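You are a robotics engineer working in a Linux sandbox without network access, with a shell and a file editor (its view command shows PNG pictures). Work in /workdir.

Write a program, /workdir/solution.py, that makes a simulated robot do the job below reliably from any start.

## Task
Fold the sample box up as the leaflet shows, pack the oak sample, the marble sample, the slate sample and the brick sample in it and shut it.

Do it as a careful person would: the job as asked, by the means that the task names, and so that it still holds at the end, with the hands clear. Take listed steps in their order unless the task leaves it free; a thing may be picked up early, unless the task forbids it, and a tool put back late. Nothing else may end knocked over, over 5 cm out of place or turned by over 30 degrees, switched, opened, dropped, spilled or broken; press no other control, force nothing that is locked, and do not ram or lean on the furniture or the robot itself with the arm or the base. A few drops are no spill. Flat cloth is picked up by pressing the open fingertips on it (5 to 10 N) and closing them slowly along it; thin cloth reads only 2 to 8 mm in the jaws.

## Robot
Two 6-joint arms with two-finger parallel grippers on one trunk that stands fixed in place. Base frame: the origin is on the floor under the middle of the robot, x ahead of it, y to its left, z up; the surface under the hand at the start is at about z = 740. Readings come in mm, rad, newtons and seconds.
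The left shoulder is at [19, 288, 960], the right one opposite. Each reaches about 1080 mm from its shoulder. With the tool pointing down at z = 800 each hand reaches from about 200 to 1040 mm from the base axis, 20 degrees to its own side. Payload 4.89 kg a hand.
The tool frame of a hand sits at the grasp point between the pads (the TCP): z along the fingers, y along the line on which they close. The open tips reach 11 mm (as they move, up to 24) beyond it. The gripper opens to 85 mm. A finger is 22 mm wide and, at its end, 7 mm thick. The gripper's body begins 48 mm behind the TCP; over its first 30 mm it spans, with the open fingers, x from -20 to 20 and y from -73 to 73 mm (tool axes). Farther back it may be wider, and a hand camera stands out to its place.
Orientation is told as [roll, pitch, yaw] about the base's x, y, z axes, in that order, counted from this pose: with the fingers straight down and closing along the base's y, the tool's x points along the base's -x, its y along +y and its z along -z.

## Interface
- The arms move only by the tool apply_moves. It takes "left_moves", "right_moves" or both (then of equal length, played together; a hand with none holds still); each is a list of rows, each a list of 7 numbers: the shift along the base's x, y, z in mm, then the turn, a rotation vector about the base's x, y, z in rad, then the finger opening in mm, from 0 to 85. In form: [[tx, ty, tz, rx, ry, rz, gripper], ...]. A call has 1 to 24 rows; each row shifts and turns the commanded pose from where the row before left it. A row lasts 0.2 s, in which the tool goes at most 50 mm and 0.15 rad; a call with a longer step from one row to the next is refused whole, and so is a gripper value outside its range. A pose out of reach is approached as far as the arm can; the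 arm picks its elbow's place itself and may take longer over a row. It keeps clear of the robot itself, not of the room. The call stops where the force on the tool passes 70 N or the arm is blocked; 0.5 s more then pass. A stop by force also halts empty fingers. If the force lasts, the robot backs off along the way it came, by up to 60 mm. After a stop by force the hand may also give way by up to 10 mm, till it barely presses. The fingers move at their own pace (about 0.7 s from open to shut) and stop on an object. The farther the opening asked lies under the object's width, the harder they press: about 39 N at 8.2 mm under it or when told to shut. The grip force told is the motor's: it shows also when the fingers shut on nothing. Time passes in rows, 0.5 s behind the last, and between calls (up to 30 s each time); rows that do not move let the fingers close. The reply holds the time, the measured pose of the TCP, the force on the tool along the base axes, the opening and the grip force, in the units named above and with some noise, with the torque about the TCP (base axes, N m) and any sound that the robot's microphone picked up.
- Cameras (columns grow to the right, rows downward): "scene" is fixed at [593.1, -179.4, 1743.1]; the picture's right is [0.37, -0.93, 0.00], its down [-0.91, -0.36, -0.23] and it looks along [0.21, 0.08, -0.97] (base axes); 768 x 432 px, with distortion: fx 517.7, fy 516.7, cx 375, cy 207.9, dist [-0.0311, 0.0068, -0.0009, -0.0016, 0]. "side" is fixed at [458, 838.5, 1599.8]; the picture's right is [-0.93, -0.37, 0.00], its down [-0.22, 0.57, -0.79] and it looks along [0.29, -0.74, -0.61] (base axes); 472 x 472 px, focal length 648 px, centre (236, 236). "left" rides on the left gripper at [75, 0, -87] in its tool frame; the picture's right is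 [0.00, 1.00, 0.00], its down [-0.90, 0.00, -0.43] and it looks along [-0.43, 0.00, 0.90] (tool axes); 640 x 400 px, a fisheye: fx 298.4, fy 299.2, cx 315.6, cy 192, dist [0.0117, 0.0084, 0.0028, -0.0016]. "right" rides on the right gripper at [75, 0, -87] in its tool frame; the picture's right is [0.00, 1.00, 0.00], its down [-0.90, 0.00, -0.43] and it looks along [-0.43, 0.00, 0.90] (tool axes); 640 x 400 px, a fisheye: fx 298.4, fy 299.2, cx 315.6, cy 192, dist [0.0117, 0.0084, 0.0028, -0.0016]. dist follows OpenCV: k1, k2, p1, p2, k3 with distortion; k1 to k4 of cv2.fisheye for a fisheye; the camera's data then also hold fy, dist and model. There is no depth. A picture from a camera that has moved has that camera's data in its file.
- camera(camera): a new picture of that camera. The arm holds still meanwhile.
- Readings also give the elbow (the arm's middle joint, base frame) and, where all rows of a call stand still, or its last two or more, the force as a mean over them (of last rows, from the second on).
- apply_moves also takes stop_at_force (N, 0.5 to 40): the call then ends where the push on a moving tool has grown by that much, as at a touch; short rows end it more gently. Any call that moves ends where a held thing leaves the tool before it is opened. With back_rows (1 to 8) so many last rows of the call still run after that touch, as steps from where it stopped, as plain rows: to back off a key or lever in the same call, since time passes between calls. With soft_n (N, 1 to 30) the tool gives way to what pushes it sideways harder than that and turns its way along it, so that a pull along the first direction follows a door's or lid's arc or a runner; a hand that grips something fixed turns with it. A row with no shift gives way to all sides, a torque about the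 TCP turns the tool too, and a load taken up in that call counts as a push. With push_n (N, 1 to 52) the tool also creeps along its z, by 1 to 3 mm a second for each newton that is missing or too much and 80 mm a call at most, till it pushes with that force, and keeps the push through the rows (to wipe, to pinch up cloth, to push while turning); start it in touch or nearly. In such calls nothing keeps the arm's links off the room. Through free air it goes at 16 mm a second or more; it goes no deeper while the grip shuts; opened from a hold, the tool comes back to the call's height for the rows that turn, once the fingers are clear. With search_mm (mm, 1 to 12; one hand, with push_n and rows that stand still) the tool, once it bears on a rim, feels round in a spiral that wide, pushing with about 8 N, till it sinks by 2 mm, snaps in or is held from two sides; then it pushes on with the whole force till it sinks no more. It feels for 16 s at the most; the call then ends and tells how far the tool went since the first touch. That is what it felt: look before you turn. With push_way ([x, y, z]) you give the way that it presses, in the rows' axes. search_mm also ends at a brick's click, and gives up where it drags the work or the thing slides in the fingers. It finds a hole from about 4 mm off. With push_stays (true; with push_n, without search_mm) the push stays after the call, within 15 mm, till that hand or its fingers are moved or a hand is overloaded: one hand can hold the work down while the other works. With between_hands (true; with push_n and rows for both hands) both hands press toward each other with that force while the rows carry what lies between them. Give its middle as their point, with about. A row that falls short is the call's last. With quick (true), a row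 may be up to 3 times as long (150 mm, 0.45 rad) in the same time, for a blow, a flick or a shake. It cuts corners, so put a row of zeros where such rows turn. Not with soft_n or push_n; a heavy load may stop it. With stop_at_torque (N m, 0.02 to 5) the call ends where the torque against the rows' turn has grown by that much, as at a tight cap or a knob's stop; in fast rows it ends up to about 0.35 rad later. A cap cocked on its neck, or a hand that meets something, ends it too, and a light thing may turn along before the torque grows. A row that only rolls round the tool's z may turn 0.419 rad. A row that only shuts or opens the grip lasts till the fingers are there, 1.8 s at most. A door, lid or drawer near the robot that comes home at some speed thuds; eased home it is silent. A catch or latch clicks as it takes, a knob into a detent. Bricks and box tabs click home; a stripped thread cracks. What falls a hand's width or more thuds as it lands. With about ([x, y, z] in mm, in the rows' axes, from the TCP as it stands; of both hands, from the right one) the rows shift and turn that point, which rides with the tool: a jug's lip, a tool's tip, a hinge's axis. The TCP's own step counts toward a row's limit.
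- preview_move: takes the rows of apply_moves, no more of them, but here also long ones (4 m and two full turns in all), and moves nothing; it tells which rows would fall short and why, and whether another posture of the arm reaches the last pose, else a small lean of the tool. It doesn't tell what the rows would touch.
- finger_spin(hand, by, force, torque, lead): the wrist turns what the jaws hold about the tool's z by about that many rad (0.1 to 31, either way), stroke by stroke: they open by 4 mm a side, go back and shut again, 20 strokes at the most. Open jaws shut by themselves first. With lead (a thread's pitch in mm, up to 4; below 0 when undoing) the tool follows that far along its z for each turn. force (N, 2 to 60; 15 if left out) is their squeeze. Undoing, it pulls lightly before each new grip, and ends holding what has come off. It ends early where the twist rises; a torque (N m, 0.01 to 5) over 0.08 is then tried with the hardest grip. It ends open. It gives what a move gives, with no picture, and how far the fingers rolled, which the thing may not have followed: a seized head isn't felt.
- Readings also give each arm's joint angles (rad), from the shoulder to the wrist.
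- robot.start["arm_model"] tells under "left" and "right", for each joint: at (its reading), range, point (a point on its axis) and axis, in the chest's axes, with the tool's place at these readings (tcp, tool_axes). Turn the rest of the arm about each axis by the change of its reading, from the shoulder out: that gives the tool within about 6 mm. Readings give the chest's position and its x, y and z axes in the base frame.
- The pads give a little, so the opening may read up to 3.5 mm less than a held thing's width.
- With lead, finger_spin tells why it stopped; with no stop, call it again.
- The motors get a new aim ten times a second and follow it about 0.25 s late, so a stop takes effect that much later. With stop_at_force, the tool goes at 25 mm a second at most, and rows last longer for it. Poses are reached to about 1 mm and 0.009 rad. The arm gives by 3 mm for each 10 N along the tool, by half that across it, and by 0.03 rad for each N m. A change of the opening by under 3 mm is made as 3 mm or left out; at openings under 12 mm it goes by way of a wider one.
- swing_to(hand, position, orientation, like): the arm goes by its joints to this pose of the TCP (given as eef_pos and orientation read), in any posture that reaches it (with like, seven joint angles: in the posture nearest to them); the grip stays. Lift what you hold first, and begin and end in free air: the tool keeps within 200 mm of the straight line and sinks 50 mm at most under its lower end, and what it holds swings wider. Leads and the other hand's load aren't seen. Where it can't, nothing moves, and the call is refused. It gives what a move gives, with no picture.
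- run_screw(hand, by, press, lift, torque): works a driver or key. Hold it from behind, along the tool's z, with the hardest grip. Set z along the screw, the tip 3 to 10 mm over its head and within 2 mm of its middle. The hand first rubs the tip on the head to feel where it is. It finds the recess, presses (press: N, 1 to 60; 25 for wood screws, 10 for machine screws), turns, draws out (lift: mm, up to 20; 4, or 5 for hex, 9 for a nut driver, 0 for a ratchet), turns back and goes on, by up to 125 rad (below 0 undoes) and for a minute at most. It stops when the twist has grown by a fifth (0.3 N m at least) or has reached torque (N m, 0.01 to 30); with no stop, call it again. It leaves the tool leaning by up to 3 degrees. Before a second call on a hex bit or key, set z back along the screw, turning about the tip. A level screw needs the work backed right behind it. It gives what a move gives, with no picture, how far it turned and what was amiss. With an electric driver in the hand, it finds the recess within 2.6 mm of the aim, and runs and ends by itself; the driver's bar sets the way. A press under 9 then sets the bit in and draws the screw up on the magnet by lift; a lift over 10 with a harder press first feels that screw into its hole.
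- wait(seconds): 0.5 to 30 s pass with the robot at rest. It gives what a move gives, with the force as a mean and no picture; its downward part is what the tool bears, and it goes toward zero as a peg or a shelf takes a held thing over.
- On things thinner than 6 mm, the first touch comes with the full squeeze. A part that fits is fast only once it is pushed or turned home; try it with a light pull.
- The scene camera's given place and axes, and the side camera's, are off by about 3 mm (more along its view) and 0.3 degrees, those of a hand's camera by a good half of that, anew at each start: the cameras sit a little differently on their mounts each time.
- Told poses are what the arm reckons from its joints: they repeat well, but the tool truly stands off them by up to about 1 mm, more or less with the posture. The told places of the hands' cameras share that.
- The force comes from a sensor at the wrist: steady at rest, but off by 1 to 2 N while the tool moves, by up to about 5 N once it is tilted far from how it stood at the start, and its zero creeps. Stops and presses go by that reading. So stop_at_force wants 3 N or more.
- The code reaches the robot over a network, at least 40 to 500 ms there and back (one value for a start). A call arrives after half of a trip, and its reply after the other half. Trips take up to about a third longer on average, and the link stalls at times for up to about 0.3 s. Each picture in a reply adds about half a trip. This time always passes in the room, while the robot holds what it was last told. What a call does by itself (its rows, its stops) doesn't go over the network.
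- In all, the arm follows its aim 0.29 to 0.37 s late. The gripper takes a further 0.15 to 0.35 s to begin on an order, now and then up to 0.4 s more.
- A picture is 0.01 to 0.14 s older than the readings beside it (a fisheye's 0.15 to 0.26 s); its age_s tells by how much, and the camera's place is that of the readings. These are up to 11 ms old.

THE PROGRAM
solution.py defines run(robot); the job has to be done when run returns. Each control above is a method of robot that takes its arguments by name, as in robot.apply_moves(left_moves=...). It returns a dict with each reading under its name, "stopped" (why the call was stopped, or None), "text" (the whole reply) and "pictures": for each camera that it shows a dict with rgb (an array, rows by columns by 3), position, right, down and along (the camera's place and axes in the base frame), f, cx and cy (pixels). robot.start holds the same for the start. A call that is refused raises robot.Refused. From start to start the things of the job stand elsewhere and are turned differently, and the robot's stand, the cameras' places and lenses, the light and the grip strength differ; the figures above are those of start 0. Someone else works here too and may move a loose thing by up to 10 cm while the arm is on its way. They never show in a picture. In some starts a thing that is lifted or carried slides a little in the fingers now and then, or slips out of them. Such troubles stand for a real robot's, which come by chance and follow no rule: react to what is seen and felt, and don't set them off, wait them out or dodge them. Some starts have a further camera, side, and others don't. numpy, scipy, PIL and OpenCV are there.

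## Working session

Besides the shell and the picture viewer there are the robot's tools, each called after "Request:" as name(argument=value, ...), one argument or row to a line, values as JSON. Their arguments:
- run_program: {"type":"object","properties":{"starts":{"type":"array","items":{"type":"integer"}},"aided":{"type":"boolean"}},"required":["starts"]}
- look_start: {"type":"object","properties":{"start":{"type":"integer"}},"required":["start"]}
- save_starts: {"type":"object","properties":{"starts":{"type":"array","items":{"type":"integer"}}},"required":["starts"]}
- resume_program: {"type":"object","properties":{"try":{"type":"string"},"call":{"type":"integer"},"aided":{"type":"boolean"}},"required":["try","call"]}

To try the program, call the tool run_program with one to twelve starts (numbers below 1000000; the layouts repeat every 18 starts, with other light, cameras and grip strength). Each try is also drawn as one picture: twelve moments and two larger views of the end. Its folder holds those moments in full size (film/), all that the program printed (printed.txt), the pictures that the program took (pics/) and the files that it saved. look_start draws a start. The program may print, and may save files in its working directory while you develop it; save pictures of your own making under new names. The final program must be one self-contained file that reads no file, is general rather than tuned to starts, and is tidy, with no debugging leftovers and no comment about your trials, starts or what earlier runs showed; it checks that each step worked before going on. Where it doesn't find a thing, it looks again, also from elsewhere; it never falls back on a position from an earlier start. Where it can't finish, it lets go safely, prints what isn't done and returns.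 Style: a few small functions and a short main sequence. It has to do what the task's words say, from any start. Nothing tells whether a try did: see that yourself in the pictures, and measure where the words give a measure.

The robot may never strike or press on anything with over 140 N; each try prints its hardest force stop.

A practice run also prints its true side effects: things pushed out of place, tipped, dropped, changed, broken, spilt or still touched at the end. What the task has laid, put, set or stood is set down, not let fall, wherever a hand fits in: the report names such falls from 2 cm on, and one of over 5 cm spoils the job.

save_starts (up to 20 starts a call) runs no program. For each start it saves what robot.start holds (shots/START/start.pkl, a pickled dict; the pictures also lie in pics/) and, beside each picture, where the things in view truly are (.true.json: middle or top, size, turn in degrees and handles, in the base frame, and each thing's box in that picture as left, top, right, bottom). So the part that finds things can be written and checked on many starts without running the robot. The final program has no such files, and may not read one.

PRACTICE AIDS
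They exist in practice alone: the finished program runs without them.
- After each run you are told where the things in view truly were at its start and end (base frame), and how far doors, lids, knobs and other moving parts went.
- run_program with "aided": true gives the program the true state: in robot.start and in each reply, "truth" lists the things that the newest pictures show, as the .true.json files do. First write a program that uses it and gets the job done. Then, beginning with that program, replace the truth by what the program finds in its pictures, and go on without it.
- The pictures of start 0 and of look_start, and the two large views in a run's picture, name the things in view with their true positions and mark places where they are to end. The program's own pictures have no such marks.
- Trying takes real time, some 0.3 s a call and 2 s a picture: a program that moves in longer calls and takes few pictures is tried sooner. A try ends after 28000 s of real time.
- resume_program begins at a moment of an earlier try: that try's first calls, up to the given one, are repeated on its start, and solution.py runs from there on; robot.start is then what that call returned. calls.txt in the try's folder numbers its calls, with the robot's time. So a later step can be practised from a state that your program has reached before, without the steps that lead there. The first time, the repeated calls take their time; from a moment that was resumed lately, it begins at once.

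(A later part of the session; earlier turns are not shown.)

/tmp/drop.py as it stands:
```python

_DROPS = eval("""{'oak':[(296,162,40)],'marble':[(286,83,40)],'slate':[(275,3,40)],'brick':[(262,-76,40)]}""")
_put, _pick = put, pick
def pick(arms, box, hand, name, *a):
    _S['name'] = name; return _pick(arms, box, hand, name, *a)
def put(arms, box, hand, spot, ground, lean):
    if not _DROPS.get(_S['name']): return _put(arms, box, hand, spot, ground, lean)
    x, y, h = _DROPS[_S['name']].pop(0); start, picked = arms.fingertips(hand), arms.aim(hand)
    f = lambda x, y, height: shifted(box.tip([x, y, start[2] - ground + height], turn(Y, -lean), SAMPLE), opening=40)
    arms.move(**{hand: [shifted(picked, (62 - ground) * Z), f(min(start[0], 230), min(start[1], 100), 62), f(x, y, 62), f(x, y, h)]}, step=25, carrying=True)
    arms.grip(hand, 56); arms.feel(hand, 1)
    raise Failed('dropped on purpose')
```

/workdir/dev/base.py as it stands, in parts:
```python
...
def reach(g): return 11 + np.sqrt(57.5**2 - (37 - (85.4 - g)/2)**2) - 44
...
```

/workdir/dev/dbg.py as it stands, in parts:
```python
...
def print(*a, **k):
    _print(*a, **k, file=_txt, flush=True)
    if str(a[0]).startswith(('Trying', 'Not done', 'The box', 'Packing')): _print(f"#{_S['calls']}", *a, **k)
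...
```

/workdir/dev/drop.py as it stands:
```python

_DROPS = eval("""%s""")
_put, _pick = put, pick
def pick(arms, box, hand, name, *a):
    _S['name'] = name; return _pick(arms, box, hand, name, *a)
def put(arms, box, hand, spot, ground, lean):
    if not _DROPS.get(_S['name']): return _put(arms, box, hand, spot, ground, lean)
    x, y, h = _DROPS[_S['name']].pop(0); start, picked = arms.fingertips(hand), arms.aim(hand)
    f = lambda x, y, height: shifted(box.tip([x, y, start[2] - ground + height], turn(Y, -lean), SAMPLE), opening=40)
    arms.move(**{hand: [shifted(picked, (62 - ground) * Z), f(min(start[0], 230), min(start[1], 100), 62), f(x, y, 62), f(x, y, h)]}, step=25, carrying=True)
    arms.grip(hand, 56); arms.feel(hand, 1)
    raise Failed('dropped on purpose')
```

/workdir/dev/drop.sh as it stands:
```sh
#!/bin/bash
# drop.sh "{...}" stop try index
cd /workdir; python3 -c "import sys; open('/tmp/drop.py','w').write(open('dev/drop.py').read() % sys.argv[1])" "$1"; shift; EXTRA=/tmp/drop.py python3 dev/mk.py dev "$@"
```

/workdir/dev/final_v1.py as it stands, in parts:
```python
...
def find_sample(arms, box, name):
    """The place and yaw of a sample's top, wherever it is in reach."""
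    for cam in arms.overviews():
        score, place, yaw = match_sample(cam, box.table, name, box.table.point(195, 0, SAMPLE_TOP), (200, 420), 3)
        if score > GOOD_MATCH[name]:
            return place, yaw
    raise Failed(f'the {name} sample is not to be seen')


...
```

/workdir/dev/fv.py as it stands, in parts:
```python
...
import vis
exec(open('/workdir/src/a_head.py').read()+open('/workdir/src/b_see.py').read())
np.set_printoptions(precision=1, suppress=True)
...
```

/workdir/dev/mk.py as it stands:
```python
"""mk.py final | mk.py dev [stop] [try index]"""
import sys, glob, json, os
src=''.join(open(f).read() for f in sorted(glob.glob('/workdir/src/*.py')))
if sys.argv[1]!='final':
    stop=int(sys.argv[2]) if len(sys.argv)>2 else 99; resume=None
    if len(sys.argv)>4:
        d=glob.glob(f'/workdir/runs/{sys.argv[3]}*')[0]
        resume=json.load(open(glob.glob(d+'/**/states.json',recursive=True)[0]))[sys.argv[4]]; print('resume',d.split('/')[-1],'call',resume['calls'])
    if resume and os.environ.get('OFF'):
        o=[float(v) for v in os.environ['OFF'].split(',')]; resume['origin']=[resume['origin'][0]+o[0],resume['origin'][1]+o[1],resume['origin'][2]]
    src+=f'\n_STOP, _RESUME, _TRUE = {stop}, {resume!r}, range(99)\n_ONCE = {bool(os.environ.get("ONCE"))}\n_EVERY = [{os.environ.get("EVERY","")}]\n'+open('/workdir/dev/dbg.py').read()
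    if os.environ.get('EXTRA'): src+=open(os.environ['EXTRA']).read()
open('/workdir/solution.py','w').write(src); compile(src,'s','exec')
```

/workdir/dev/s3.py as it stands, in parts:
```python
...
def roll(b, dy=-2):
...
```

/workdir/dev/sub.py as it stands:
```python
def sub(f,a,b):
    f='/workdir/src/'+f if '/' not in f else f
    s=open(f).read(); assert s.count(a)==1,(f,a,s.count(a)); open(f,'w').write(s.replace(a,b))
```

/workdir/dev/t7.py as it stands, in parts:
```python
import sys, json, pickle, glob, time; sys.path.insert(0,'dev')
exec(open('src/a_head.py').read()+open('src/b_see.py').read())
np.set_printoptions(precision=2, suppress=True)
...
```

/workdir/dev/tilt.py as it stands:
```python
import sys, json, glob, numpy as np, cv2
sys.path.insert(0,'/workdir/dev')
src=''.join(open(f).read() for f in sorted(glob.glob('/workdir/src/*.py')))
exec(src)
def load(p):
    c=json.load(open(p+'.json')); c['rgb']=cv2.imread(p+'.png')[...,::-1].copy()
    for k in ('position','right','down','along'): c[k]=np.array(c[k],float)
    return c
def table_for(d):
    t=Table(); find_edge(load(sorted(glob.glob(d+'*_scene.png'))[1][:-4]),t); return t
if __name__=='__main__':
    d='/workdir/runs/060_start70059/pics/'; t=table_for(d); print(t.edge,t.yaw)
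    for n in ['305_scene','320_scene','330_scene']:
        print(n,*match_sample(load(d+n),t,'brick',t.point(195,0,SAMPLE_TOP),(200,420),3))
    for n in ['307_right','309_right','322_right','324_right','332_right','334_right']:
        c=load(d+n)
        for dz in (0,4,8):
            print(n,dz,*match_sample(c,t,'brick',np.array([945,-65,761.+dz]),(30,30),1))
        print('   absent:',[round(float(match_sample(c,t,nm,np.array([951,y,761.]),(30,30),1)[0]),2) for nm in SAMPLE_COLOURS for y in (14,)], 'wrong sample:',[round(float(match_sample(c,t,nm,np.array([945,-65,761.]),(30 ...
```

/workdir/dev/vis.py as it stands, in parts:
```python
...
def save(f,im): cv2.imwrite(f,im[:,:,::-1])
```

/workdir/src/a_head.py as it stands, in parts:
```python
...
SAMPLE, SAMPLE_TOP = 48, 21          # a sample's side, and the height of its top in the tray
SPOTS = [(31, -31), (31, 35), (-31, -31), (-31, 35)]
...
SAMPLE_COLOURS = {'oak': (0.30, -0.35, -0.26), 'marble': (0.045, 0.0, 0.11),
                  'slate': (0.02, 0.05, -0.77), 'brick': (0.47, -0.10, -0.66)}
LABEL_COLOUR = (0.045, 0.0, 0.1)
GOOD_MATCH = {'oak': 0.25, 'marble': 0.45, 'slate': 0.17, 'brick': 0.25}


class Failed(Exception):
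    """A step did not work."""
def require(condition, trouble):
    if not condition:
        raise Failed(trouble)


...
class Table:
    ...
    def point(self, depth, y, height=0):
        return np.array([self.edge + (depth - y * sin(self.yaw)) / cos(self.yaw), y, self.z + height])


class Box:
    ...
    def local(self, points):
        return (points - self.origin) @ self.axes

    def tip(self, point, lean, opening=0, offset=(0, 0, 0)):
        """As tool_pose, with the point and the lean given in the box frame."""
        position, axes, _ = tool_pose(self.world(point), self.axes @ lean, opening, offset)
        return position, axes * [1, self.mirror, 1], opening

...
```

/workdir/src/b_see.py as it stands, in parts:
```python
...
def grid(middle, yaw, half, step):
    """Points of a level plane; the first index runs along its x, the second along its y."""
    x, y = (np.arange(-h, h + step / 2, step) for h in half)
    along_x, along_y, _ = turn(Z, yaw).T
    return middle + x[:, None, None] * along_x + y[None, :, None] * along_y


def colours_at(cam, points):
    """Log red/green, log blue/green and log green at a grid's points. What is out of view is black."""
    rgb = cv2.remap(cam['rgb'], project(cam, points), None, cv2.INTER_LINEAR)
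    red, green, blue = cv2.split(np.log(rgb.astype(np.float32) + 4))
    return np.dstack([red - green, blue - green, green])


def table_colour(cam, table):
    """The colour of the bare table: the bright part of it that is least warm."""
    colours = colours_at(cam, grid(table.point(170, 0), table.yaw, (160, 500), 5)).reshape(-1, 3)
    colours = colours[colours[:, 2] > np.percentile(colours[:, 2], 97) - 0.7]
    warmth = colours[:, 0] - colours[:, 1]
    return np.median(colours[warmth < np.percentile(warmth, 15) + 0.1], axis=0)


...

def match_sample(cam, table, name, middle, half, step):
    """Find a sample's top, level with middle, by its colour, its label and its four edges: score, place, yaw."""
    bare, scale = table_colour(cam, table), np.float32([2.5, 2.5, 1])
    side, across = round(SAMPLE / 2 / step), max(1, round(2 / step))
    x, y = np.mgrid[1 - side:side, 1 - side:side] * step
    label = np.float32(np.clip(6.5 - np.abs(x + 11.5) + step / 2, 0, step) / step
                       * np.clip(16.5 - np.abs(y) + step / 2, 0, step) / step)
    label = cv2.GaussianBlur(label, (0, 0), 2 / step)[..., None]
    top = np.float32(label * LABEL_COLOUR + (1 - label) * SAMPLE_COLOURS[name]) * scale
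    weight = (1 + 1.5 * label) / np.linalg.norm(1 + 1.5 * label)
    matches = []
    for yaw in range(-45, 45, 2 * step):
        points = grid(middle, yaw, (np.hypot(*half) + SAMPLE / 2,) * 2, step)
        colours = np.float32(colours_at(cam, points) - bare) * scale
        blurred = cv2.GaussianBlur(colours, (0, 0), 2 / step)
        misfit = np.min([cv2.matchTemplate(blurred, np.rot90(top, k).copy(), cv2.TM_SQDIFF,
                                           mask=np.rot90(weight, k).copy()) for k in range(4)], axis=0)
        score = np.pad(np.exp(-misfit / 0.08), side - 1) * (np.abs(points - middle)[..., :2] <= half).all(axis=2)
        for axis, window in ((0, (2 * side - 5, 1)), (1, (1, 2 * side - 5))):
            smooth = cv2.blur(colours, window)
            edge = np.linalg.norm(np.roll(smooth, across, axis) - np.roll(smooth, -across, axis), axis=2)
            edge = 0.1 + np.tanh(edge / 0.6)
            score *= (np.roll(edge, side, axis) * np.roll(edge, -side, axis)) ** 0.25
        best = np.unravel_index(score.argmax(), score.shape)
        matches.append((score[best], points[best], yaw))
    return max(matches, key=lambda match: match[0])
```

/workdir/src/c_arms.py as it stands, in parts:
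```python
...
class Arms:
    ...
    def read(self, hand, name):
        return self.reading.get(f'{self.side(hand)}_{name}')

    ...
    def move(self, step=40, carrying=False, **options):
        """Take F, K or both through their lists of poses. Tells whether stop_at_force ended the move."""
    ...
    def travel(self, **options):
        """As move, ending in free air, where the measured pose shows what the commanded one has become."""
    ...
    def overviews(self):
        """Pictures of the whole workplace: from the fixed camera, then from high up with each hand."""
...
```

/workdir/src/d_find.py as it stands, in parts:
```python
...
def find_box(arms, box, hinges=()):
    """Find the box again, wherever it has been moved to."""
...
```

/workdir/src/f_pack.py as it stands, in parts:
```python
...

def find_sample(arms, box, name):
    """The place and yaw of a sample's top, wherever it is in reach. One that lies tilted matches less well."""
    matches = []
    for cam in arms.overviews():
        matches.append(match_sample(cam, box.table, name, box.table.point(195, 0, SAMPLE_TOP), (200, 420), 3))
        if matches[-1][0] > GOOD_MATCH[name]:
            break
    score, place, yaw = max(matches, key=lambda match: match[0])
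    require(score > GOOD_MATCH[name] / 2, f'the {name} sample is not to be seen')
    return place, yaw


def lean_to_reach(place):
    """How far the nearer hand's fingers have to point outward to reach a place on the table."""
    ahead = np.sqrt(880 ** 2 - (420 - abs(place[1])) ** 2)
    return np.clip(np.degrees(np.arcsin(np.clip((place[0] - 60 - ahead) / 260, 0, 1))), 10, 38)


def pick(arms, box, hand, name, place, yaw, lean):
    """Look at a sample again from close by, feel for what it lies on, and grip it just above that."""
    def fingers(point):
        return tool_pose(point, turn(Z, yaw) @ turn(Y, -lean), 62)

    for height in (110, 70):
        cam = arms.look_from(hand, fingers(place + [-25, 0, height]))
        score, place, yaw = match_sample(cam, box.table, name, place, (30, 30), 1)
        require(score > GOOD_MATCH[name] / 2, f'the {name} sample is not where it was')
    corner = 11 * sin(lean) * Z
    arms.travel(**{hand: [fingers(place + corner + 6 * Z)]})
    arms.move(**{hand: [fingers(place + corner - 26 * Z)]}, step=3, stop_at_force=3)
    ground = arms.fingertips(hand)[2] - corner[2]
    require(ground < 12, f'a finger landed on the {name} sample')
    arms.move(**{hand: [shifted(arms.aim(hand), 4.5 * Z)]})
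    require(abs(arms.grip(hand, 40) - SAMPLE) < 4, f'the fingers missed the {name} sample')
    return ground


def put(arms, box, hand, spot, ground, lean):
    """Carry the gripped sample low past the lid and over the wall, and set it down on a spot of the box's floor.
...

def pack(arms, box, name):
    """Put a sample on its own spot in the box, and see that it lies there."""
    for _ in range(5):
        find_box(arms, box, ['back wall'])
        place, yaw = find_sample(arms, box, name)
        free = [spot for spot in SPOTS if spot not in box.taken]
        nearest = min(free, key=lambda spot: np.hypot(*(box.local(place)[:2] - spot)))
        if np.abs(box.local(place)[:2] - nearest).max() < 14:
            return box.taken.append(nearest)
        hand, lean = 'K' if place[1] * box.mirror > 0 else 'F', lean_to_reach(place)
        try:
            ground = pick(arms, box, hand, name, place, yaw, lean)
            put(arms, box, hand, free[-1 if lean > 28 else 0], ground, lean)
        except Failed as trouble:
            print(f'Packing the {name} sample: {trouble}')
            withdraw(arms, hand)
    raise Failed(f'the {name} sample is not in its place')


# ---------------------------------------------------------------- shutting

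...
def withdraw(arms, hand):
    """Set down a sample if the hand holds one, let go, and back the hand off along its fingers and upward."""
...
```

```bash
cd /workdir && cat > dev/plain.py <<'E'
import sys; sys.path.insert(0,'/workdir/dev')
import tilt
from tilt import *
from multiprocessing import Pool
cv2.setNumThreads(1)
s=open('/workdir/src/b_see.py').read(); s=s[s.index('def match_sample'):]
exec(s.replace('def match_sample','def match_plain').replace("label = cv2.GaussianBlur(label, (0, 0), 2 / step)[..., None]","label = 0 * cv2.GaussianBlur(label, (0, 0), 2 / step)[..., None]").replace('range(4)','range(1)'), tilt.__dict__)
def one(d):
    d+='/pics/'; t=table_for(d); sc=sorted(glob.glob(d+'*_scene.png'))
    out=[]
    for p in ([x for x in sc if int(x.split('/')[-1][:3])>200][0], sc[-1]):
        c=load(p[:-4]); r=[]
        for n in SAMPLE_COLOURS:
            a=match_sample(c,t,n,t.point(195,0,SAMPLE_TOP),(200,420),3); b=tilt.match_plain(c,t,n,t.point(195,0,SAMPLE_TOP),(200,420),3)
            r.append(f"{n[0]} {a[0]:.2f}/{b[0]:.2f}"+('' if np.linalg.norm(a[1]-b[1])<15 else f"@{b[1][0]:.0f},{b[1][1]:.0f}"))
        out.append('  '.join(r))
    return d.split('/')[-3][9:]+'  open: '+out[0]+'\n          shut: '+out[1]
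if __name__=='__main__':
    with Pool(6) as p:
        for l in p.imap(one, sorted(glob.glob('/workdir/runs/060_*'))): print(l)
E
nproc; time python3 dev/plain.py
```

```text
2
70002  open: o 0.56/0.13  m 0.94/0.93  s 0.36/0.28@958,-150  b 0.55/0.07
          shut: o 0.01/0.05@701,-82  m 0.25/0.24  s 0.09/0.01  b 0.00/0.00
70021  open: o 0.56/0.11@961,198  m 0.82/0.81  s 0.44/0.19@951,12  b 0.56/0.03
          shut: o 0.01/0.05@721,-69  m 0.26/0.21  s 0.08/0.01  b 0.00/0.00
70040  open: o 0.58/0.13@959,87  m 0.86/0.84  s 0.38/0.28@941,-40  b 0.50/0.06@960,-147
          shut: o 0.02/0.05  m 0.22/0.20@612,37  s 0.09/0.01@943,-163  b 0.00/0.00
70059  open: o 0.52/0.11@970,177  m 0.73/0.71  s 0.44/0.20@951,46  b 0.44/0.03
          shut: o 0.01/0.05@743,-81  m 0.23/0.21@623,-193  s 0.08/0.01  b 0.00/0.00@743,-87
70078  open: o 0.62/0.11@971,90  m 0.90/0.89  s 0.34/0.26@953,-36  b 0.55/0.06@969,-144
          shut: o 0.02/0.05@733,-69  m 0.21/0.20@625,45  s 0.09/0.02  b 0.00/0.00
70097  open: o 0.47/0.11@965,156  m 0.78/0.77  s 0.40/0.21@949,-31  b 0.51/0.04@967,-79
          shut: o 0.02/0.05@731,-78  m 0.22/0.20  s 0.09/0.02  b 0.00/0.00
70116  open: o 0.44/0.08  m 0.79/0.77  s 0.38/0.20@1020,-52  b 0.32/0.02
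          shut: o 0.01/0.08@823,-77  m 0.31/0.22@680,419  s 0.08/0.02  b 0.00/0.00@799,-87
70135  open: o 0.54/0.13@971,81  m 0.80/0.78  s 0.44/0.20@954,-47  b 0.49/0.04
          shut: o 0.01/0.06@699,-80  m 0.24/0.20@623,-188  s 0.08/0.01  b 0.00/0.00@739,-87
70154  open: o 0.62/0.13@962,84  m 0.84/0.83  s 0.45/0.19@956,-103  b 0.51/0.06
          shut: o 0.02/0.05@704,-77  m 0.25/0.19  s 0.08/0.01  b 0.00/0.00@724,-87
70173  open: o 0.55/0.11  m 0.84/0.82  s 0.40/0.27@1008,3  b 0.53/0.04
          shut: o 0.01/0.05@778,-81  m 0.26/0.20@673,-192  s 0.09/0.02  b 0.00/0.00@778,-90
70192  open: o 0.59/0.10  m 0.85/0.82  s 0.33/0.25@955,-46  b 0.65/0.05
          shut: o 0.02/0.05@734,-66  m 0.25/0.18  s 0.09/0.02  b 0.00/0.00@735,-75
70211  open: o 0.52/0.19@976,-159  m 0.82/0.80  s 0.31/0.37@977,-1  b 0.37/0.19@979,79
          shut: o 0.02/0.05@748,-71  m 0.22/0.20@672,39  s 0.09/0.02  b 0.00/0.00@789,-78
real	2m18.919s
user	4m27.900s
sys	0m6.872s
```

```bash
cd /workdir && python3 - <<'E'
import sys; sys.path.insert(0,'dev')
from sub import sub
s=open('src/b_see.py').read()
head=s[:s.index('def match_sample')]
new='''def sample_faces(name, step):
    """Templates of a sample, each with its weights and a handicap: its top turned four ways, and its bare underside."""
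    side = round(SAMPLE / 2 / step)
    x, y = np.mgrid[1 - side:side, 1 - side:side] * step
    label = np.clip((6.5 - np.abs(x + 11.5)) / step + 0.5, 0, 1) * np.clip((16.5 - np.abs(y)) / step + 0.5, 0, 1)
    label = cv2.GaussianBlur(label, (0, 0), 2 / step)[..., None]
    for share, handicap in [*((np.rot90(label, k).copy(), 0) for k in range(4)), (0 * label, 0.07)]:
        colours, weights = share * LABEL_COLOUR + (1 - share) * SAMPLE_COLOURS[name], 1 + 1.5 * share
        yield np.float32(colours * COLOUR_SCALE), np.float32(weights / np.linalg.norm(weights)), handicap


def match_sample(cam, table, name, middle, half, step):
    """Find a sample's top, level with middle, by its colours and its four edges: score, place, yaw."""
    bare, faces, matches = table_colour(cam, table), list(sample_faces(name, step)), []
    side, across = round(SAMPLE / 2 / step), max(1, round(2 / step))
    for yaw in range(-45, 45, 2 * step):
        points = grid(middle, yaw, (np.hypot(*half) + SAMPLE / 2,) * 2, step)
        colours = np.float32((colours_at(cam, points) - bare) * COLOUR_SCALE)
        blurred = cv2.GaussianBlur(colours, (0, 0), 2 / step)
        misfit = np.min([cv2.matchTemplate(blurred, face, cv2.TM_SQDIFF, mask=weights) + handicap
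                         for face, weights, handicap in faces], axis=0)
        score = np.pad(np.exp(-misfit / 0.08), side - 1) * (np.abs(points - middle)[..., :2] <= half).all(axis=2)
        for axis, window in ((0, (2 * side - 5, 1)), (1, (1, 2 * side - 5))):
            smooth = cv2.blur(colours, window)
            edge = np.linalg.norm(np.roll(smooth, across, axis) - np.roll(smooth, -across, axis), axis=2)
            edge = 0.1 + np.tanh(edge / 0.6)
            score *= (np.roll(edge, side, axis) * np.roll(edge, -side, axis)) ** 0.25
        best = np.unravel_index(score.argmax(), score.shape)
        matches.append((score[best], points[best], yaw))
    return max(matches, key=lambda match: match[0])
'''
open('src/b_see.py','w').write(head+new)
sub('a_head.py','''LABEL_COLOUR = (0.045, 0.0, 0.1)
GOOD_MATCH = {'oak': 0.25, 'marble': 0.45, 'slate': 0.17, 'brick': 0.25}''','''LABEL_COLOUR = (0.045, 0.0, 0.1)
COLOUR_SCALE = (2.5, 2.5, 1)
GOOD_MATCH = {'oak': 0.3, 'marble': 0.65, 'slate': 0.25, 'brick': 0.28}    # half of it will do for a tilted sample''')
sub('f_pack.py','''    """The place and yaw of a sample's top, wherever it is in reach. One that lies tilted matches less well."""''','''    """The place and yaw of a sample's top, wherever it is in reach."""''')
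sub('f_pack.py','require(ground < 12,','require(ground < 13.5,')
E
python3 dev/tilt.py | grep -v " [48] "; dev/drop.sh "{'oak':[(96,-31,62)],'marble':[(72,35,62)],'slate':[(91,-31,62)],'brick':[(105,35,62)]}" 20 058_start345680 16
```

```text
604.0 0.0
305_scene 0.4142023 [951.24816398 -61.12380942 761.        ] 9
320_scene 0.3583186 [943.55393114 -67.7155676  761.        ] 3
330_scene 0.36077923 [943.55393114 -67.7155676  761.        ] 3
307_right 0 0.52898985 [944.78669103 -67.45433747 761.        ] 5
   absent: [0.0, 0.06, 0.07, 0.0] wrong sample: [0.01, 0.0, 0.01, 0.53]
309_right 0 0.4925915 [944.70116583 -67.44539798 761.        ] 3
   absent: [0.0, 0.07, 0.08, 0.0] wrong sample: [0.01, 0.01, 0.01, 0.49]
322_right 0 0.29966158 [938.65182335 -69.53788897 761.        ] 1
   absent: [0.0, 0.06, 0.07, 0.0] wrong sample: [0.0, 0.01, 0.01, 0.3]
324_right 0 0.23333548 [939.65167105 -69.52043657 761.        ] 1
   absent: [0.0, 0.07, 0.08, 0.0] wrong sample: [0.0, 0.01, 0.02, 0.23]
332_right 0 0.31184712 [938.65182335 -69.53788897 761.        ] 1
   absent: [0.0, 0.06, 0.07, 0.0] wrong sample: [0.0, 0.01, 0.01, 0.31]
334_right 0 0.25257275 [939.65167105 -69.52043657 761.        ] 1
   absent: [0.0, 0.07, 0.07, 0.0] wrong sample: [0.0, 0.01, 0.02, 0.25]
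resume 058_start345680 call 202
```

Request:
resume_program(
  try="058_start345680",
  call=202,
)

```text
start 345680: the program ran to its end; ended at 1601 s after 446 calls; force stops 0; side effects: sample marble was dropped, not set down; marble sample was let fall 5 cm into its place; picture: runs/062_start345680/film.png
truly, at the start (base frame, mm): sample box middle [757.0, -14.0, 741.0], turned 20.0 degrees; oak sample middle [948.0, 86.0, 753.0], turned -85.0 degrees; sample box inside top [757.0, -12.0, 743.0], turned 20.0 degrees; marble sample middle [950.0, 7.0, 753.0], turned -92.0 degrees; slate sample middle [953.0, -72.0, 753.0], turned -90.0 degrees; brick sample middle [955.0, -151.0, 753.0], turned -83.0 degrees; sample box left lid wing middle [591.0, 159.0, 741.0], turned to 0.0 degrees (shut 90.0, open 0.0); sample box left back ear middle [620.0, 53.0, 741.0], turned to 0.0 degrees (shut 90.0, open 0.0); sample box left front ear middle [696.0, -156.0, 741.0], turned to 0.0 degrees (shut 90.0, open 0.0); sample box lid middle [683.0, 190.0, 741.0], turned to -0.0 degrees (shut 90.0, open 0.0); sample box lid flap middle [648.0, 285.0, 741.0], turned to 0.0 degrees (shut 90.0, open 0.0); sample box inner wall middle [811.0, -161.0, 741.0], turned to 0.0 degrees (shut 90.0, open 0.0); sample box back wall middle [719.0, 90.0, 741.0], turned to -0.0 degrees (shut 90.0, open 0.0); sample box wall top middle [803.0, -140.0, 741.0], turned to 0.0 degrees (shut 90.0, open 0.0); sample box front wall middle [795.0, -119.0, 741.0], turned to -0.0 degrees (shut 90.0, open 0.0); sample box left side middle [657.0, -50.0, 741.0], turned to 0.0 degrees (shut 90.0, open 0.0)
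truly, at the end (base frame, mm): sample box middle [640.0, -74.0, 741.0], turned 0.0 degrees; oak sample middle [676.0, -106.0, 751.0], turned -90.0 degrees; sample box inside top [640.0, -73.0, 743.0], turned 0.0 degrees; marble sample middle [661.0, -45.0, 751.0], turned -89.0 degrees; slate sample middle [612.0, -106.0, 751.0], turned -90.0 degrees; brick sample middle [612.0, -40.0, 751.0], turned -90.0 degrees; sample box lid flap middle [640.0, 233.0, 782.0], turned to 64.6 degrees (shut 90.0, open 0.0); sample box left lid wing middle [552.0, 143.0, 772.0], turned to 66.1 degrees (shut 90.0, open 0.0); sample box left front ear middle [578.0, -163.0, 761.0], turned to 89.5 degrees (shut 90.0, open 0.0); sample box wall top middle [640.0, -163.0, 781.0], turned to 90.6 degrees (shut 90.0, open 0.0); sample box front wall middle [640.0, -166.0, 761.0], turned to 89.2 degrees (shut 90.0, open 0.0); sample box inner wall middle [640.0, -159.0, 761.0], turned to 88.4 degrees (shut 90.0, open 0.0)
truly, parts that move: sample box left lid wing turns from 90 (shut) to 0 (open) degrees: 0 at the start, 0 to 66.1 on the way, 66.1 at the end; sample box left back ear turns from 90 (shut) to 0 (open) degrees: 0 at the start, 0 to 88.4 on the way, 88.4 at the end; sample box left front ear turns from 90 (shut) to 0 (open) degrees: 0 at the start, 0 to 89.5 on the way, 89.5 at the end; sample box lid turns from 90 (shut) to 0 (open) degrees: -0 at the start, -2.5 to -0 on the way, -2.5 at the end; sample box lid flap turns from 90 (shut) to 0 (open) degrees: 0 at the start, 0 to 64.6 on the way, 64.6 at the end; sample box inner wall turns from 90 (shut) to 0 (open) degrees: 0 at the start, 0 to 88.4 on the way, 88.4 at the end; sample box back wall turns from 90 (shut) to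 0 (open) degrees: -0 at the start, -0 to 9.2 on the way, 9.2 at the end; sample box wall top turns from 90 (shut) to 0 (open) degrees: 0 at the start, 0 to 90.6 on the way, 90.6 at the end
#218 Packing the oak sample: dropped on purpose
#268 Packing the marble sample: dropped on purpose
#287 Packing the slate sample: stopped in row 14 (right hand): the held thing left the tool; the commanded pose is now the measured one
#325 Packing the brick sample: dropped on purpose
#351 Packing the brick sample: something is in the way
#377 Packing the brick sample: something is in the way
#403 Packing the brick sample: something is in the way
#429 Packing the brick sample: something is in the way
#430 Trying to pack the brick sample: the brick sample is not in its place
#456 Packing the brick sample: something is in the way
#482 Packing the brick sample: something is in the way
#508 Packing the brick sample: something is in the way
#534 Packing the brick sample: something is in the way
#560 Packing the brick sample: something is in the way
#561 Trying to pack the brick sample: the brick sample is not in its place
#587 Packing the brick sample: something is in the way
#613 Packing the brick sample: something is in the way
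#648 The box is folded, packed and shut.
```

```bash
cd /workdir; grep -E "oak|marble|slate|brick" runs/062_start345680/log.txt | cut -c1-130 | head -60; grep -E "^(28[3-9]|33[7-9]|34[0-9]|35[01]|63[0-9])[:-]" runs/062_start345680/moves.txt | cut -c1-150 | head -5; grep -E "^(28[3-9]|33[7-9]|34[0-9]|35[01]|62[6-9]|63[0-5]) " runs/062_start345680/moves.txt | sed -E 's/\|F \[-2[01][^|]*\|/|/; s/\|K \[-2[0-9][^|]*$//' | cut -c1-190
```

```text
[16] pack the oak sample #202 t515
   oak#207 0.59 [946.   87.8] 9
   oak#209 0.58 [945.7  86.4] 5
   oak#211 0.55 [945.2  86.9] 5
Packing the oak sample: dropped on purpose
   oak#224 0.27 [ 803.  -108.1] -9
   oak#227 0.21 [ 798.2 -107.2] -15
   oak#230 0.21 [ 799.8 -101.4] -15
   oak#232 0.17 [ 800.  -105.8] -13
   oak#234 0.16 [ 799.8 -105.1] -13
   oak#247 0.26 [ 673.  -108.1] -3
   oak#250 0.17 [ 673.1 -105.1] -3
   oak#253 0.19 [ 673.3 -102.1] -3
[17] pack the marble sample #253 t633
   marble#257 0.82 [948.6   8. ] 3
   marble#259 0.73 [947.2   7.6] -1
   marble#261 0.68 [947.8   8.1] -1
Packing the marble sample: dropped on purpose
   marble#274 0.93 [658.2 -47.2] -3
[18] pack the slate sample #274 t674
   slate#278 0.42 [951.3 -71.6] -3
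   slate#280 0.49 [950.8 -72. ] -1
   slate#282 0.51 [949.4 -72.4] -1
Packing the slate sample: stopped in row 14 (right hand): the held thing left the tool; the commanded pose is now the measured one
   slate#293 0.42 [769.6 -98.1] -3
   slate#295 0.50 [770.2 -95.5] 1
   slate#297 0.47 [768.7 -95. ] 1
   slate#310 0.56 [ 609.1 -106. ] 3
[19] pack the brick sample #310 t748
   brick#314 0.58 [ 953.4 -151. ] 9
   brick#316 0.60 [ 951.9 -150.6] 7
   brick#318 0.58 [ 952.5 -150.9] 7
Packing the brick sample: dropped on purpose
   brick#331 0.27 [811.5 -45.4] 33
   brick#334 0.23 [809.4 -45.7] 27
   brick#337 0.25 [808.3 -40.4] 33
   brick#339 0.20 [810.5 -46.5] 31
   brick#341 0.17 [808.2 -47.3] 31
Packing the brick sample: something is in the way
   brick#357 0.26 [812.  -44.4] 27
   brick#360 0.23 [807.4 -44.5] 33
   brick#363 0.24 [806.6 -37.9] 33
   brick#365 0.20 [808.3 -44.8] 31
   brick#367 0.17 [806.4 -46.4] 31
Packing the brick sample: something is in the way
   brick#383 0.27 [809.9 -42.9] 33
   brick#386 0.22 [805.8 -42. ] 33
   brick#389 0.25 [805.3 -37.7] 27
   brick#391 0.19 [806.7 -44.2] 31
   brick#393 0.18 [805.7 -45.3] 31
Packing the brick sample: something is in the way
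   brick#409 0.26 [809.9 -42.9] 33
   brick#412 0.23 [805.8 -42. ] 33
   brick#415 0.24 [805.3 -37.7] 27
   brick#417 0.19 [806.2 -43.3] 31
   brick#419 0.16 [805.2 -44.4] 31
Packing the brick sample: something is in the way
Trying to pack the brick sample: the brick sample is not in its place
   brick#436 0.26 [809.9 -42.9] 33
   brick#439 0.24 [805.8 -42. ] 33
283 693.6 apply_moves |F [310.6   1.6  30.6] F[-0.7  0.2  0.4] g62.1 
284 696.2 apply_moves |F [310.7   1.7   8.5] F[0.1 0.4 1. ] g62.1 
285 697.4 apply_moves |F [310.9   1.9  12.6] F[-0.2  0.  -0.4] g62.1 
286 699.6 apply_moves |F [311.7   1.9  10.2] F[0.1 0.1 0. ] g48.0 
287 703.2 apply_moves |F [ 92.1 -31.   66.3] F[-0.2  0.3 -0.1] g40.0 
288 704.6 apply_moves |F [ 75.8 -31.2 128.6] F[ 0.1  1.2 -0.9] g40.0 
289 706.1 apply_moves |F [ 75.8 -31.5 208.7] F[-1.1  0.1  0. ] g40.0 
337 809.3 apply_moves 
338 815.9 apply_moves |F [149.   28.1 130.8] F[-0.6 -0.1  0.3] g62.4 
340 819.1 apply_moves |F [148.4  29.1  91.3] F[-0.8  0.2  0.1] g62.4 
342 822.1 apply_moves |F [171.3  27.9  28.6] F[-0.3  0.7  0.4] g62.4 
343 825.2 apply_moves |F [169.7  27.9   1.8] F[-0.3  0.6  0.7] g62.4 
344 826.2 apply_moves |F [169.8  27.9   6.2] F[-0.2  0.3  0. ] g62.4 
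345 828.3 apply_moves |F [170.2  28.    3.3] F[0.1 0.5 0.1] g48.0 
346 832.2 apply_moves |F [-31.   34.8  51.2] F[-0.4  0.4 -1. ] g48.0 
347 835.4 apply_moves |F [-30.1  35.   24.5] F[0.3 0.5 0.8] g48.0 
348 839.0 apply_moves |F [169.1  28.4  53. ] F[-0.3  1.1 -0.1] g48.0 
349 843.7 apply_moves |F [169.4  28.    5.3] F[-0.5  1.1  1.1] g48.0 
350 845.8 apply_moves |F [169.2  28.    6.4] F[-0.5  0.7  0.3] g54.1 
351 847.2 apply_moves |F [168.9  27.8 105.9] F[ 0.   0.5 -0.5] g54.1 
626 1550.0 apply_moves |F [139.8  37.9 130. ] F[-1.3  1.  -0.4] g62.1 
628 1553.3 apply_moves |F [138.1  34.9  90.1] F[-1.6  0.5  0.2] g62.1 
630 1556.1 apply_moves |F [163.1  35.2  28.4] F[-1.   0.3 -0.4] g62.1 
631 1559.1 apply_moves |F [163.4  35.7   2. ] F[-1.4  0.8  1.4] g62.1 
632 1560.2 apply_moves |F [163.4  35.5   6.2] F[-0.4  0.1  0.2] g62.1 
633 1562.4 apply_moves |F [163.8  35.7   3.2] F[-1.  -0.3  0.6] g48.0 
634 1566.1 apply_moves |F [-31.1  35.2  50.8] F[-0.5  0.6 -0.5] g48.0 
635 1570.5 apply_moves |F [-31.   35.4   6.3] F[-0.5  0.1  0.5] g48.0 
```

```bash
cd /workdir && ls runs/062_start345680/pics/*.png | head -50 | xargs -n1 basename | tr '\n' ' '
```

```text
244_left.png 247_scene.png 249_scene.png 251_left.png 253_left.png 265_scene.png 267_scene.png 269_right.png 272_left.png 275_right.png 277_right.png 289_scene.png 291_scene.png 293_right.png 296_left.png 299_scene.png 301_scene.png 303_left.png 305_left.png 316_scene.png 318_scene.png 320_scene.png 322_scene.png 324_right.png 326_right.png 335_scene.png 337_scene.png 339_right.png 341_right.png 352_scene.png 354_scene.png 356_scene.png 358_scene.png 360_right.png 362_right.png 373_scene.png 375_scene.png 377_right.png 380_left.png 383_right.png 385_right.png 400_scene.png 402_scene.png 404_right.png 407_left.png 410_right.png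 412_right.png 427_scene.png 429_scene.png 431_right.png 
```

```bash
cd /workdir && python3 - <<'E'
from PIL import Image
d='runs/062_start345680/pics/'
names=['267_scene','275_right','337_scene','375_scene','383_right','385_right']
W=Image.new('RGB',(1920,800))
for i,n in enumerate(names):
    im=Image.open(d+n+'.png').convert('RGB')
    W.paste(im.resize((640,400)),((i%3)*640,(i//3)*400))
W.resize((1600,667)).save('v/drop062.png')
E
```

```text
(no output)
```

View /workdir/v/drop062.png

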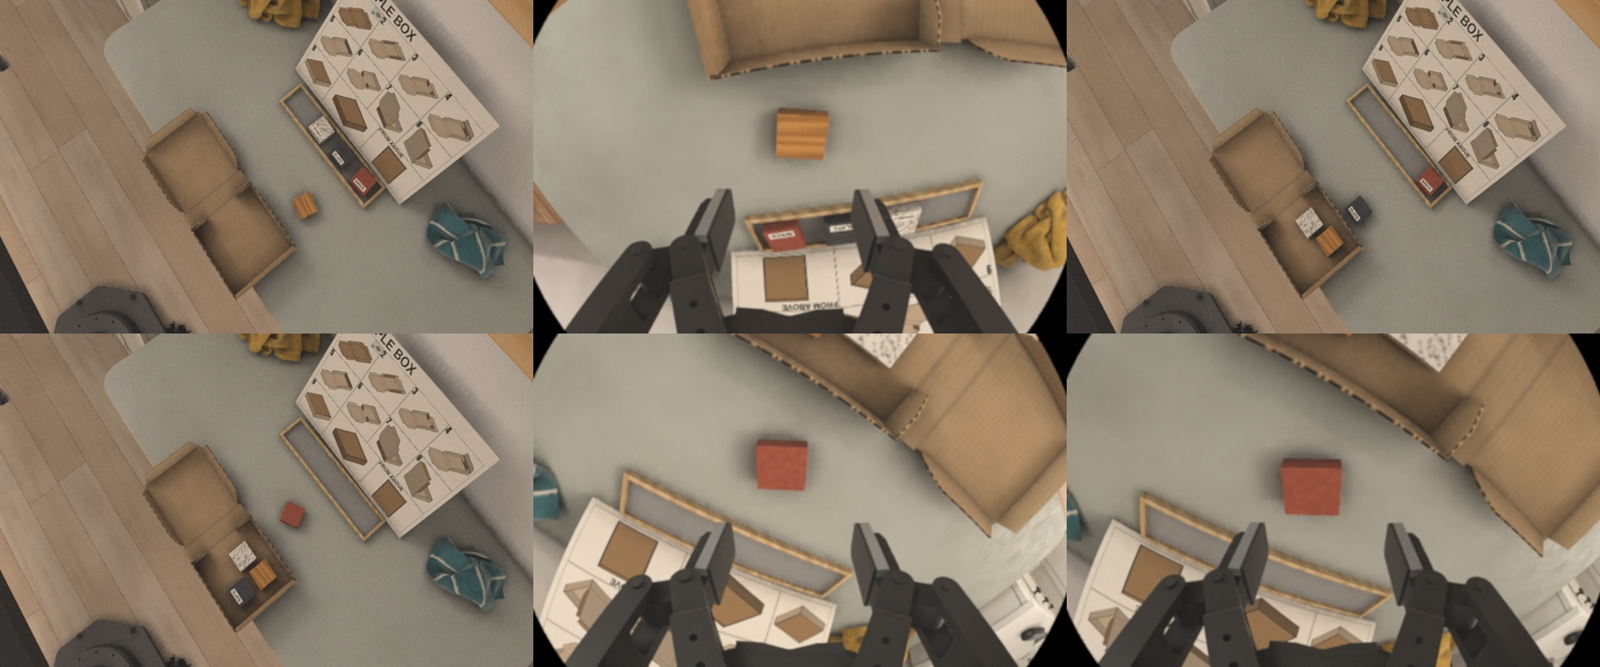

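```bash
cd /workdir && python3 - <<'E'
s=open('src/f_pack.py').read()
a=s.index('def pack(arms'); b=s.index('# ---------------------------------------------------------------- shutting')
s=s[:a]+'''def pack(arms, box, name):
    """Set a sample down on its own spot in the box, and see that it lies there. One that falls is picked up again."""
    spot = None
    for _ in range(5):
        find_box(arms, box, ['back wall'])
        place, yaw = find_sample(arms, box, name)
        if spot and np.abs(box.local(place)[:2] - spot).max() < 14:
            return box.taken.append(spot)
        hand, lean = 'K' if place[1] * box.mirror > 0 else 'F', lean_to_reach(place)
        spot = [free for free in SPOTS if free not in box.taken][-1 if lean > 28 else 0]
        try:
            put(arms, box, hand, spot, pick(arms, box, hand, name, place, yaw, lean), lean)
        except Failed as trouble:
            print(f'Packing the {name} sample: {trouble}')
            withdraw(arms, hand)
            spot = None
    raise Failed(f'the {name} sample is not in its place')


'''+s[b:]
open('src/f_pack.py','w').write(s)
E
dev/drop.sh "{'oak':[(58,-31,62)],'marble':[(70,35,62)],'slate':[(5,-31,55)],'brick':[(35,35,58)]}" 20 058_start345680 16
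```

```text
resume 058_start345680 call 202
```

Request:
resume_program(
  try="058_start345680",
  call=202,
)

```text
start 345680: the program ran to its end; ended at 708 s after 86 calls; force stops 0; side effects: marble sample was let fall 3 cm into its place; picture: runs/063_start345680/film.png
truly, at the start (base frame, mm): sample box middle [757.0, -14.0, 741.0], turned 20.0 degrees; oak sample middle [948.0, 86.0, 753.0], turned -85.0 degrees; sample box inside top [757.0, -12.0, 743.0], turned 20.0 degrees; marble sample middle [950.0, 7.0, 753.0], turned -92.0 degrees; slate sample middle [953.0, -72.0, 753.0], turned -90.0 degrees; brick sample middle [955.0, -151.0, 753.0], turned -83.0 degrees; sample box left lid wing middle [591.0, 159.0, 741.0], turned to 0.0 degrees (shut 90.0, open 0.0); sample box left back ear middle [620.0, 53.0, 741.0], turned to 0.0 degrees (shut 90.0, open 0.0); sample box left front ear middle [696.0, -156.0, 741.0], turned to 0.0 degrees (shut 90.0, open 0.0); sample box lid middle [683.0, 190.0, 741.0], turned to -0.0 degrees (shut 90.0, open 0.0); sample box lid flap middle [648.0, 285.0, 741.0], turned to 0.0 degrees (shut 90.0, open 0.0); sample box inner wall middle [811.0, -161.0, 741.0], turned to 0.0 degrees (shut 90.0, open 0.0); sample box back wall middle [719.0, 90.0, 741.0], turned to -0.0 degrees (shut 90.0, open 0.0); sample box wall top middle [803.0, -140.0, 741.0], turned to 0.0 degrees (shut 90.0, open 0.0); sample box front wall middle [795.0, -119.0, 741.0], turned to -0.0 degrees (shut 90.0, open 0.0); sample box left side middle [657.0, -50.0, 741.0], turned to 0.0 degrees (shut 90.0, open 0.0)
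truly, at the end (base frame, mm): sample box middle [640.0, -74.0, 741.0], turned 0.0 degrees; oak sample middle [673.0, -106.0, 751.0], turned -89.0 degrees; sample box inside top [640.0, -73.0, 743.0], turned 0.0 degrees; marble sample middle [691.0, -40.0, 767.0], turned -90.0 degrees; slate sample middle [953.0, -72.0, 753.0], turned -90.0 degrees; brick sample middle [955.0, -151.0, 753.0], turned -83.0 degrees; sample box lid flap middle [639.0, 232.0, 783.0], turned to 64.6 degrees (shut 90.0, open 0.0); sample box left lid wing middle [552.0, 143.0, 772.0], turned to 66.0 degrees (shut 90.0, open 0.0); sample box left front ear middle [578.0, -163.0, 761.0], turned to 89.5 degrees (shut 90.0, open 0.0); sample box wall top middle [640.0, -163.0, 781.0], turned to 90.6 degrees (shut 90.0, open 0.0); sample box front wall middle [640.0, -166.0, 761.0], turned to 89.2 degrees (shut 90.0, open 0.0); sample box inner wall middle [640.0, -159.0, 761.0], turned to 88.4 degrees (shut 90.0, open 0.0)
truly, parts that move: sample box left lid wing turns from 90 (shut) to 0 (open) degrees: 0 at the start, 0 to 66.1 on the way, 66 at the end; sample box left back ear turns from 90 (shut) to 0 (open) degrees: 0 at the start, 0 to 88.4 on the way, 88.4 at the end; sample box left front ear turns from 90 (shut) to 0 (open) degrees: 0 at the start, 0 to 89.5 on the way, 89.5 at the end; sample box lid turns from 90 (shut) to 0 (open) degrees: -0 at the start, -2.5 to -0 on the way, -2.5 at the end; sample box lid flap turns from 90 (shut) to 0 (open) degrees: 0 at the start, 0 to 64.6 on the way, 64.6 at the end; sample box inner wall turns from 90 (shut) to 0 (open) degrees: 0 at the start, 0 to 88.4 on the way, 88.4 at the end; sample box back wall turns from 90 (shut) to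 0 (open) degrees: -0 at the start, -0 to 9.4 on the way, 9.4 at the end; sample box wall top turns from 90 (shut) to 0 (open) degrees: 0 at the start, 0 to 90.6 on the way, 90.6 at the end
#218 Packing the oak sample: dropped on purpose
#256 Packing the marble sample: dropped on purpose
#268 Trying to pack the marble sample: the marble sample is not to be seen
#278 Trying to pack the marble sample: the marble sample is not to be seen
#288 Trying to pack the marble sample: the marble sample is not to be seen
#288 Not done: pack the marble sample; pack the slate sample; pack the brick sample; raise the lid; tuck the wings in; tuck the flap in; push the box onto the table
```

```bash
cd /workdir; grep -E "oak|marble|slate|brick" runs/063_start345680/log.txt | cut -c1-130 | head -30; grep -E "^(22[5-9]|23[0-7]) " runs/063_start345680/moves.txt | sed -E 's/\|F \[-2[01][^|]*\|/|/; s/\|K \[-2[0-9][^|]*$//' | cut -c1-150; ls runs/063_start345680/pics/*.png | xargs -n1 basename | tr '\n' ' '; python3 - <<'E'
from PIL import Image
import glob
fs=sorted(glob.glob('/workdir/runs/063_start345680/pics/*.png'))[-3:]
W=Image.new('RGB',(1920,400))
for i,n in enumerate(fs):
    W.paste(Image.open(n).convert('RGB').resize((640,400)),(i*640,0))
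W.save('/workdir/v/drop063.png')
E
```

```text
[16] pack the oak sample #202 t515
   oak#207 0.59 [946.   87.8] 9
   oak#209 0.58 [944.7  86.3] 5
   oak#211 0.53 [945.3  85.9] 3
Packing the oak sample: dropped on purpose
   oak#224 0.63 [ 694.1 -106.2] -3
   oak#226 0.52 [ 693.6 -106.5] -7
   oak#228 0.50 [ 694.3 -106. ] -5
   oak#241 0.60 [ 669.2 -105.8] 3
[17] pack the marble sample #241 t595
   marble#245 0.81 [948.6   8. ] 3
   marble#247 0.73 [948.2   7.5] -1
   marble#249 0.69 [947.8   8.1] -1
Packing the marble sample: dropped on purpose
   marble#262 0.22 [621.3 282.2] -3
   marble#265 0.22 [625. 294.] -3
   marble#268 0.25 [616.  278.9] 3
Trying to pack the marble sample: the marble sample is not to be seen
   marble#272 0.23 [621.8 282.2] 3
   marble#275 0.22 [625. 294.] -3
   marble#278 0.25 [616.  278.9] 3
Trying to pack the marble sample: the marble sample is not to be seen
   marble#282 0.23 [621.2 279.2] -3
   marble#285 0.22 [624.2 294.4] 3
   marble#288 0.25 [619.  279.1] 3
Trying to pack the marble sample: the marble sample is not to be seen
Not done: pack the marble sample; pack the slate sample; pack the brick sample; raise the lid; tuck the wings in; tuck the flap in
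225 566.9 apply_moves |F [ 29.6 -29.3 131. ] F[-0.6  0.1  0. ] g62.4 
227 569.9 apply_moves |F [ 30.4 -31.   91. ] F[-0.5  0.4 -0.4] g62.4 
229 572.9 apply_moves |F [ 56.  -30.4  29.3] F[-0.5  0.3  0.2] g62.4 
230 575.8 apply_moves |F [ 55.9 -30.4   5. ] F[-0.5 -0.6  0.5] g62.4 
231 576.8 apply_moves |F [ 56.1 -30.4   9.1] F[-0.9  0.7 -0.7] g62.4 
232 578.9 apply_moves |F [ 56.6 -30.4   6.4] F[-1.3  1.2 -0.3] g48.0 
233 580.9 apply_moves |F [ 31.5 -31.1  51.3] F[-0.1  0.2 -0.3] g48.0 
234 585.4 apply_moves |F [ 31.7 -30.7   6.3] F[-0.5  1.   0.2] g48.0 
235 587.4 apply_moves |F [ 31.5 -30.8   7.4] F[-0.6  0.5 -0.2] g54.1 
236 588.8 apply_moves |F [ 31.1 -30.8 107.2] F[-0.4  0.5 -0.2] g54.1 
237 590.4 apply_moves |F [ 30.8 -30.9 210.4] F[-0.4  0.6 -0.9] g54.1 
244_left.png 247_scene.png 249_scene.png 251_left.png 253_left.png 265_scene.png 267_scene.png 269_right.png 271_right.png 283_scene.png 285_scene.png 287_scene.png 289_scene.png 291_left.png 293_left.png 305_scene.png 307_scene.png 309_right.png 312_left.png 315_scene.png 317_scene.png 319_right.png 322_left.png 325_scene.png 327_scene.png 329_right.png 332_left.png 
```

View /workdir/v/drop063.png

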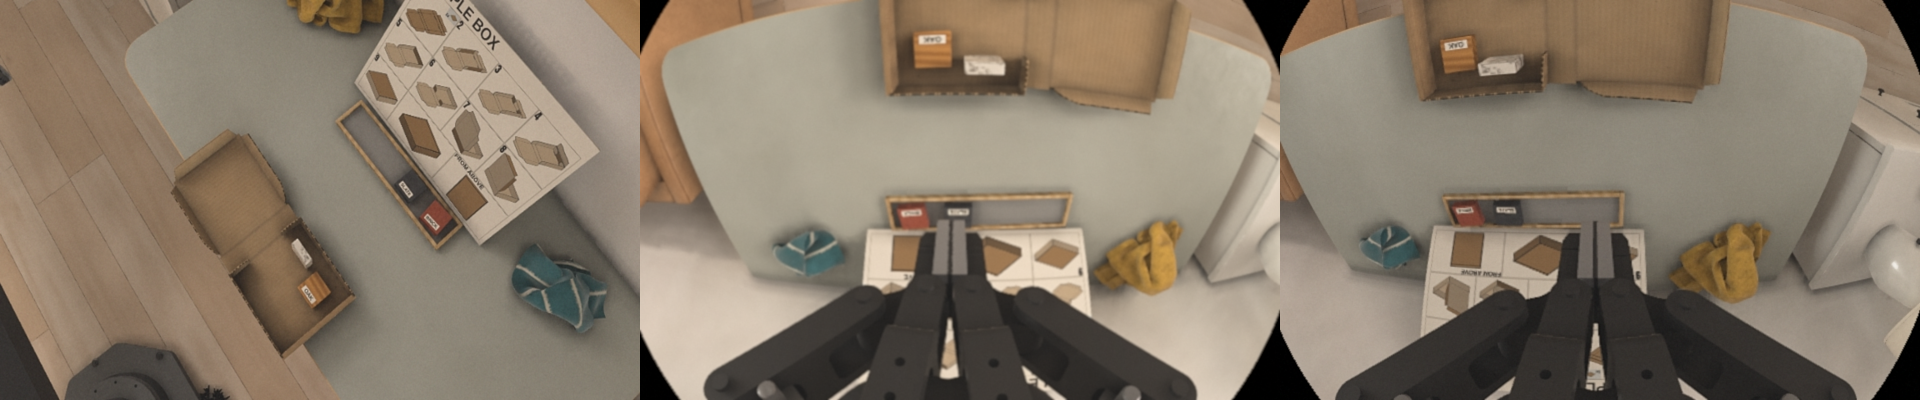

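```bash
cd /workdir && python3 - <<'E'
import sys; sys.path.insert(0,'dev')
from sub import sub
s=open('src/f_pack.py').read()
a=s.index('def find_sample'); b=s.index('def lean_to_reach')
s=s[:a]+'''def topple(arms, box):
    """Brush over the box just above its walls, to tip a sample flat that has come to stand on its edge in it."""
    way = [box.tip([x, 2, z], np.eye(3), 60) for x, z in ((105, 100), (105, 45), (15, 45), (15, 100))]
    arms.travel(F=way[:1])
    arms.move(F=way[1:], step=4, stop_at_force=6)


def find_sample(arms, box, name):
    """The place and yaw of a sample's top, wherever it is in reach."""
    for good in (GOOD_MATCH[name], GOOD_MATCH[name] / 2):
        for cam in arms.overviews():
            score, place, yaw = match_sample(cam, box.table, name, box.table.point(195, 0, SAMPLE_TOP), (200, 420), 3)
            if score > good:
                return place, yaw
        topple(arms, box)
    raise Failed(f'the {name} sample is not to be seen')


'''+s[b:]
open('src/f_pack.py','w').write(s)
sub('b_see.py','(0 * label, 0.07)','(0 * label, 0.055)')
E
dev/drop.sh "{'oak':[(78,-31,62)],'marble':[(70,35,62)],'slate':[(76,-31,62)],'brick':[(35,35,58)]}" 20 058_start345680 16
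```

```text
resume 058_start345680 call 202
```

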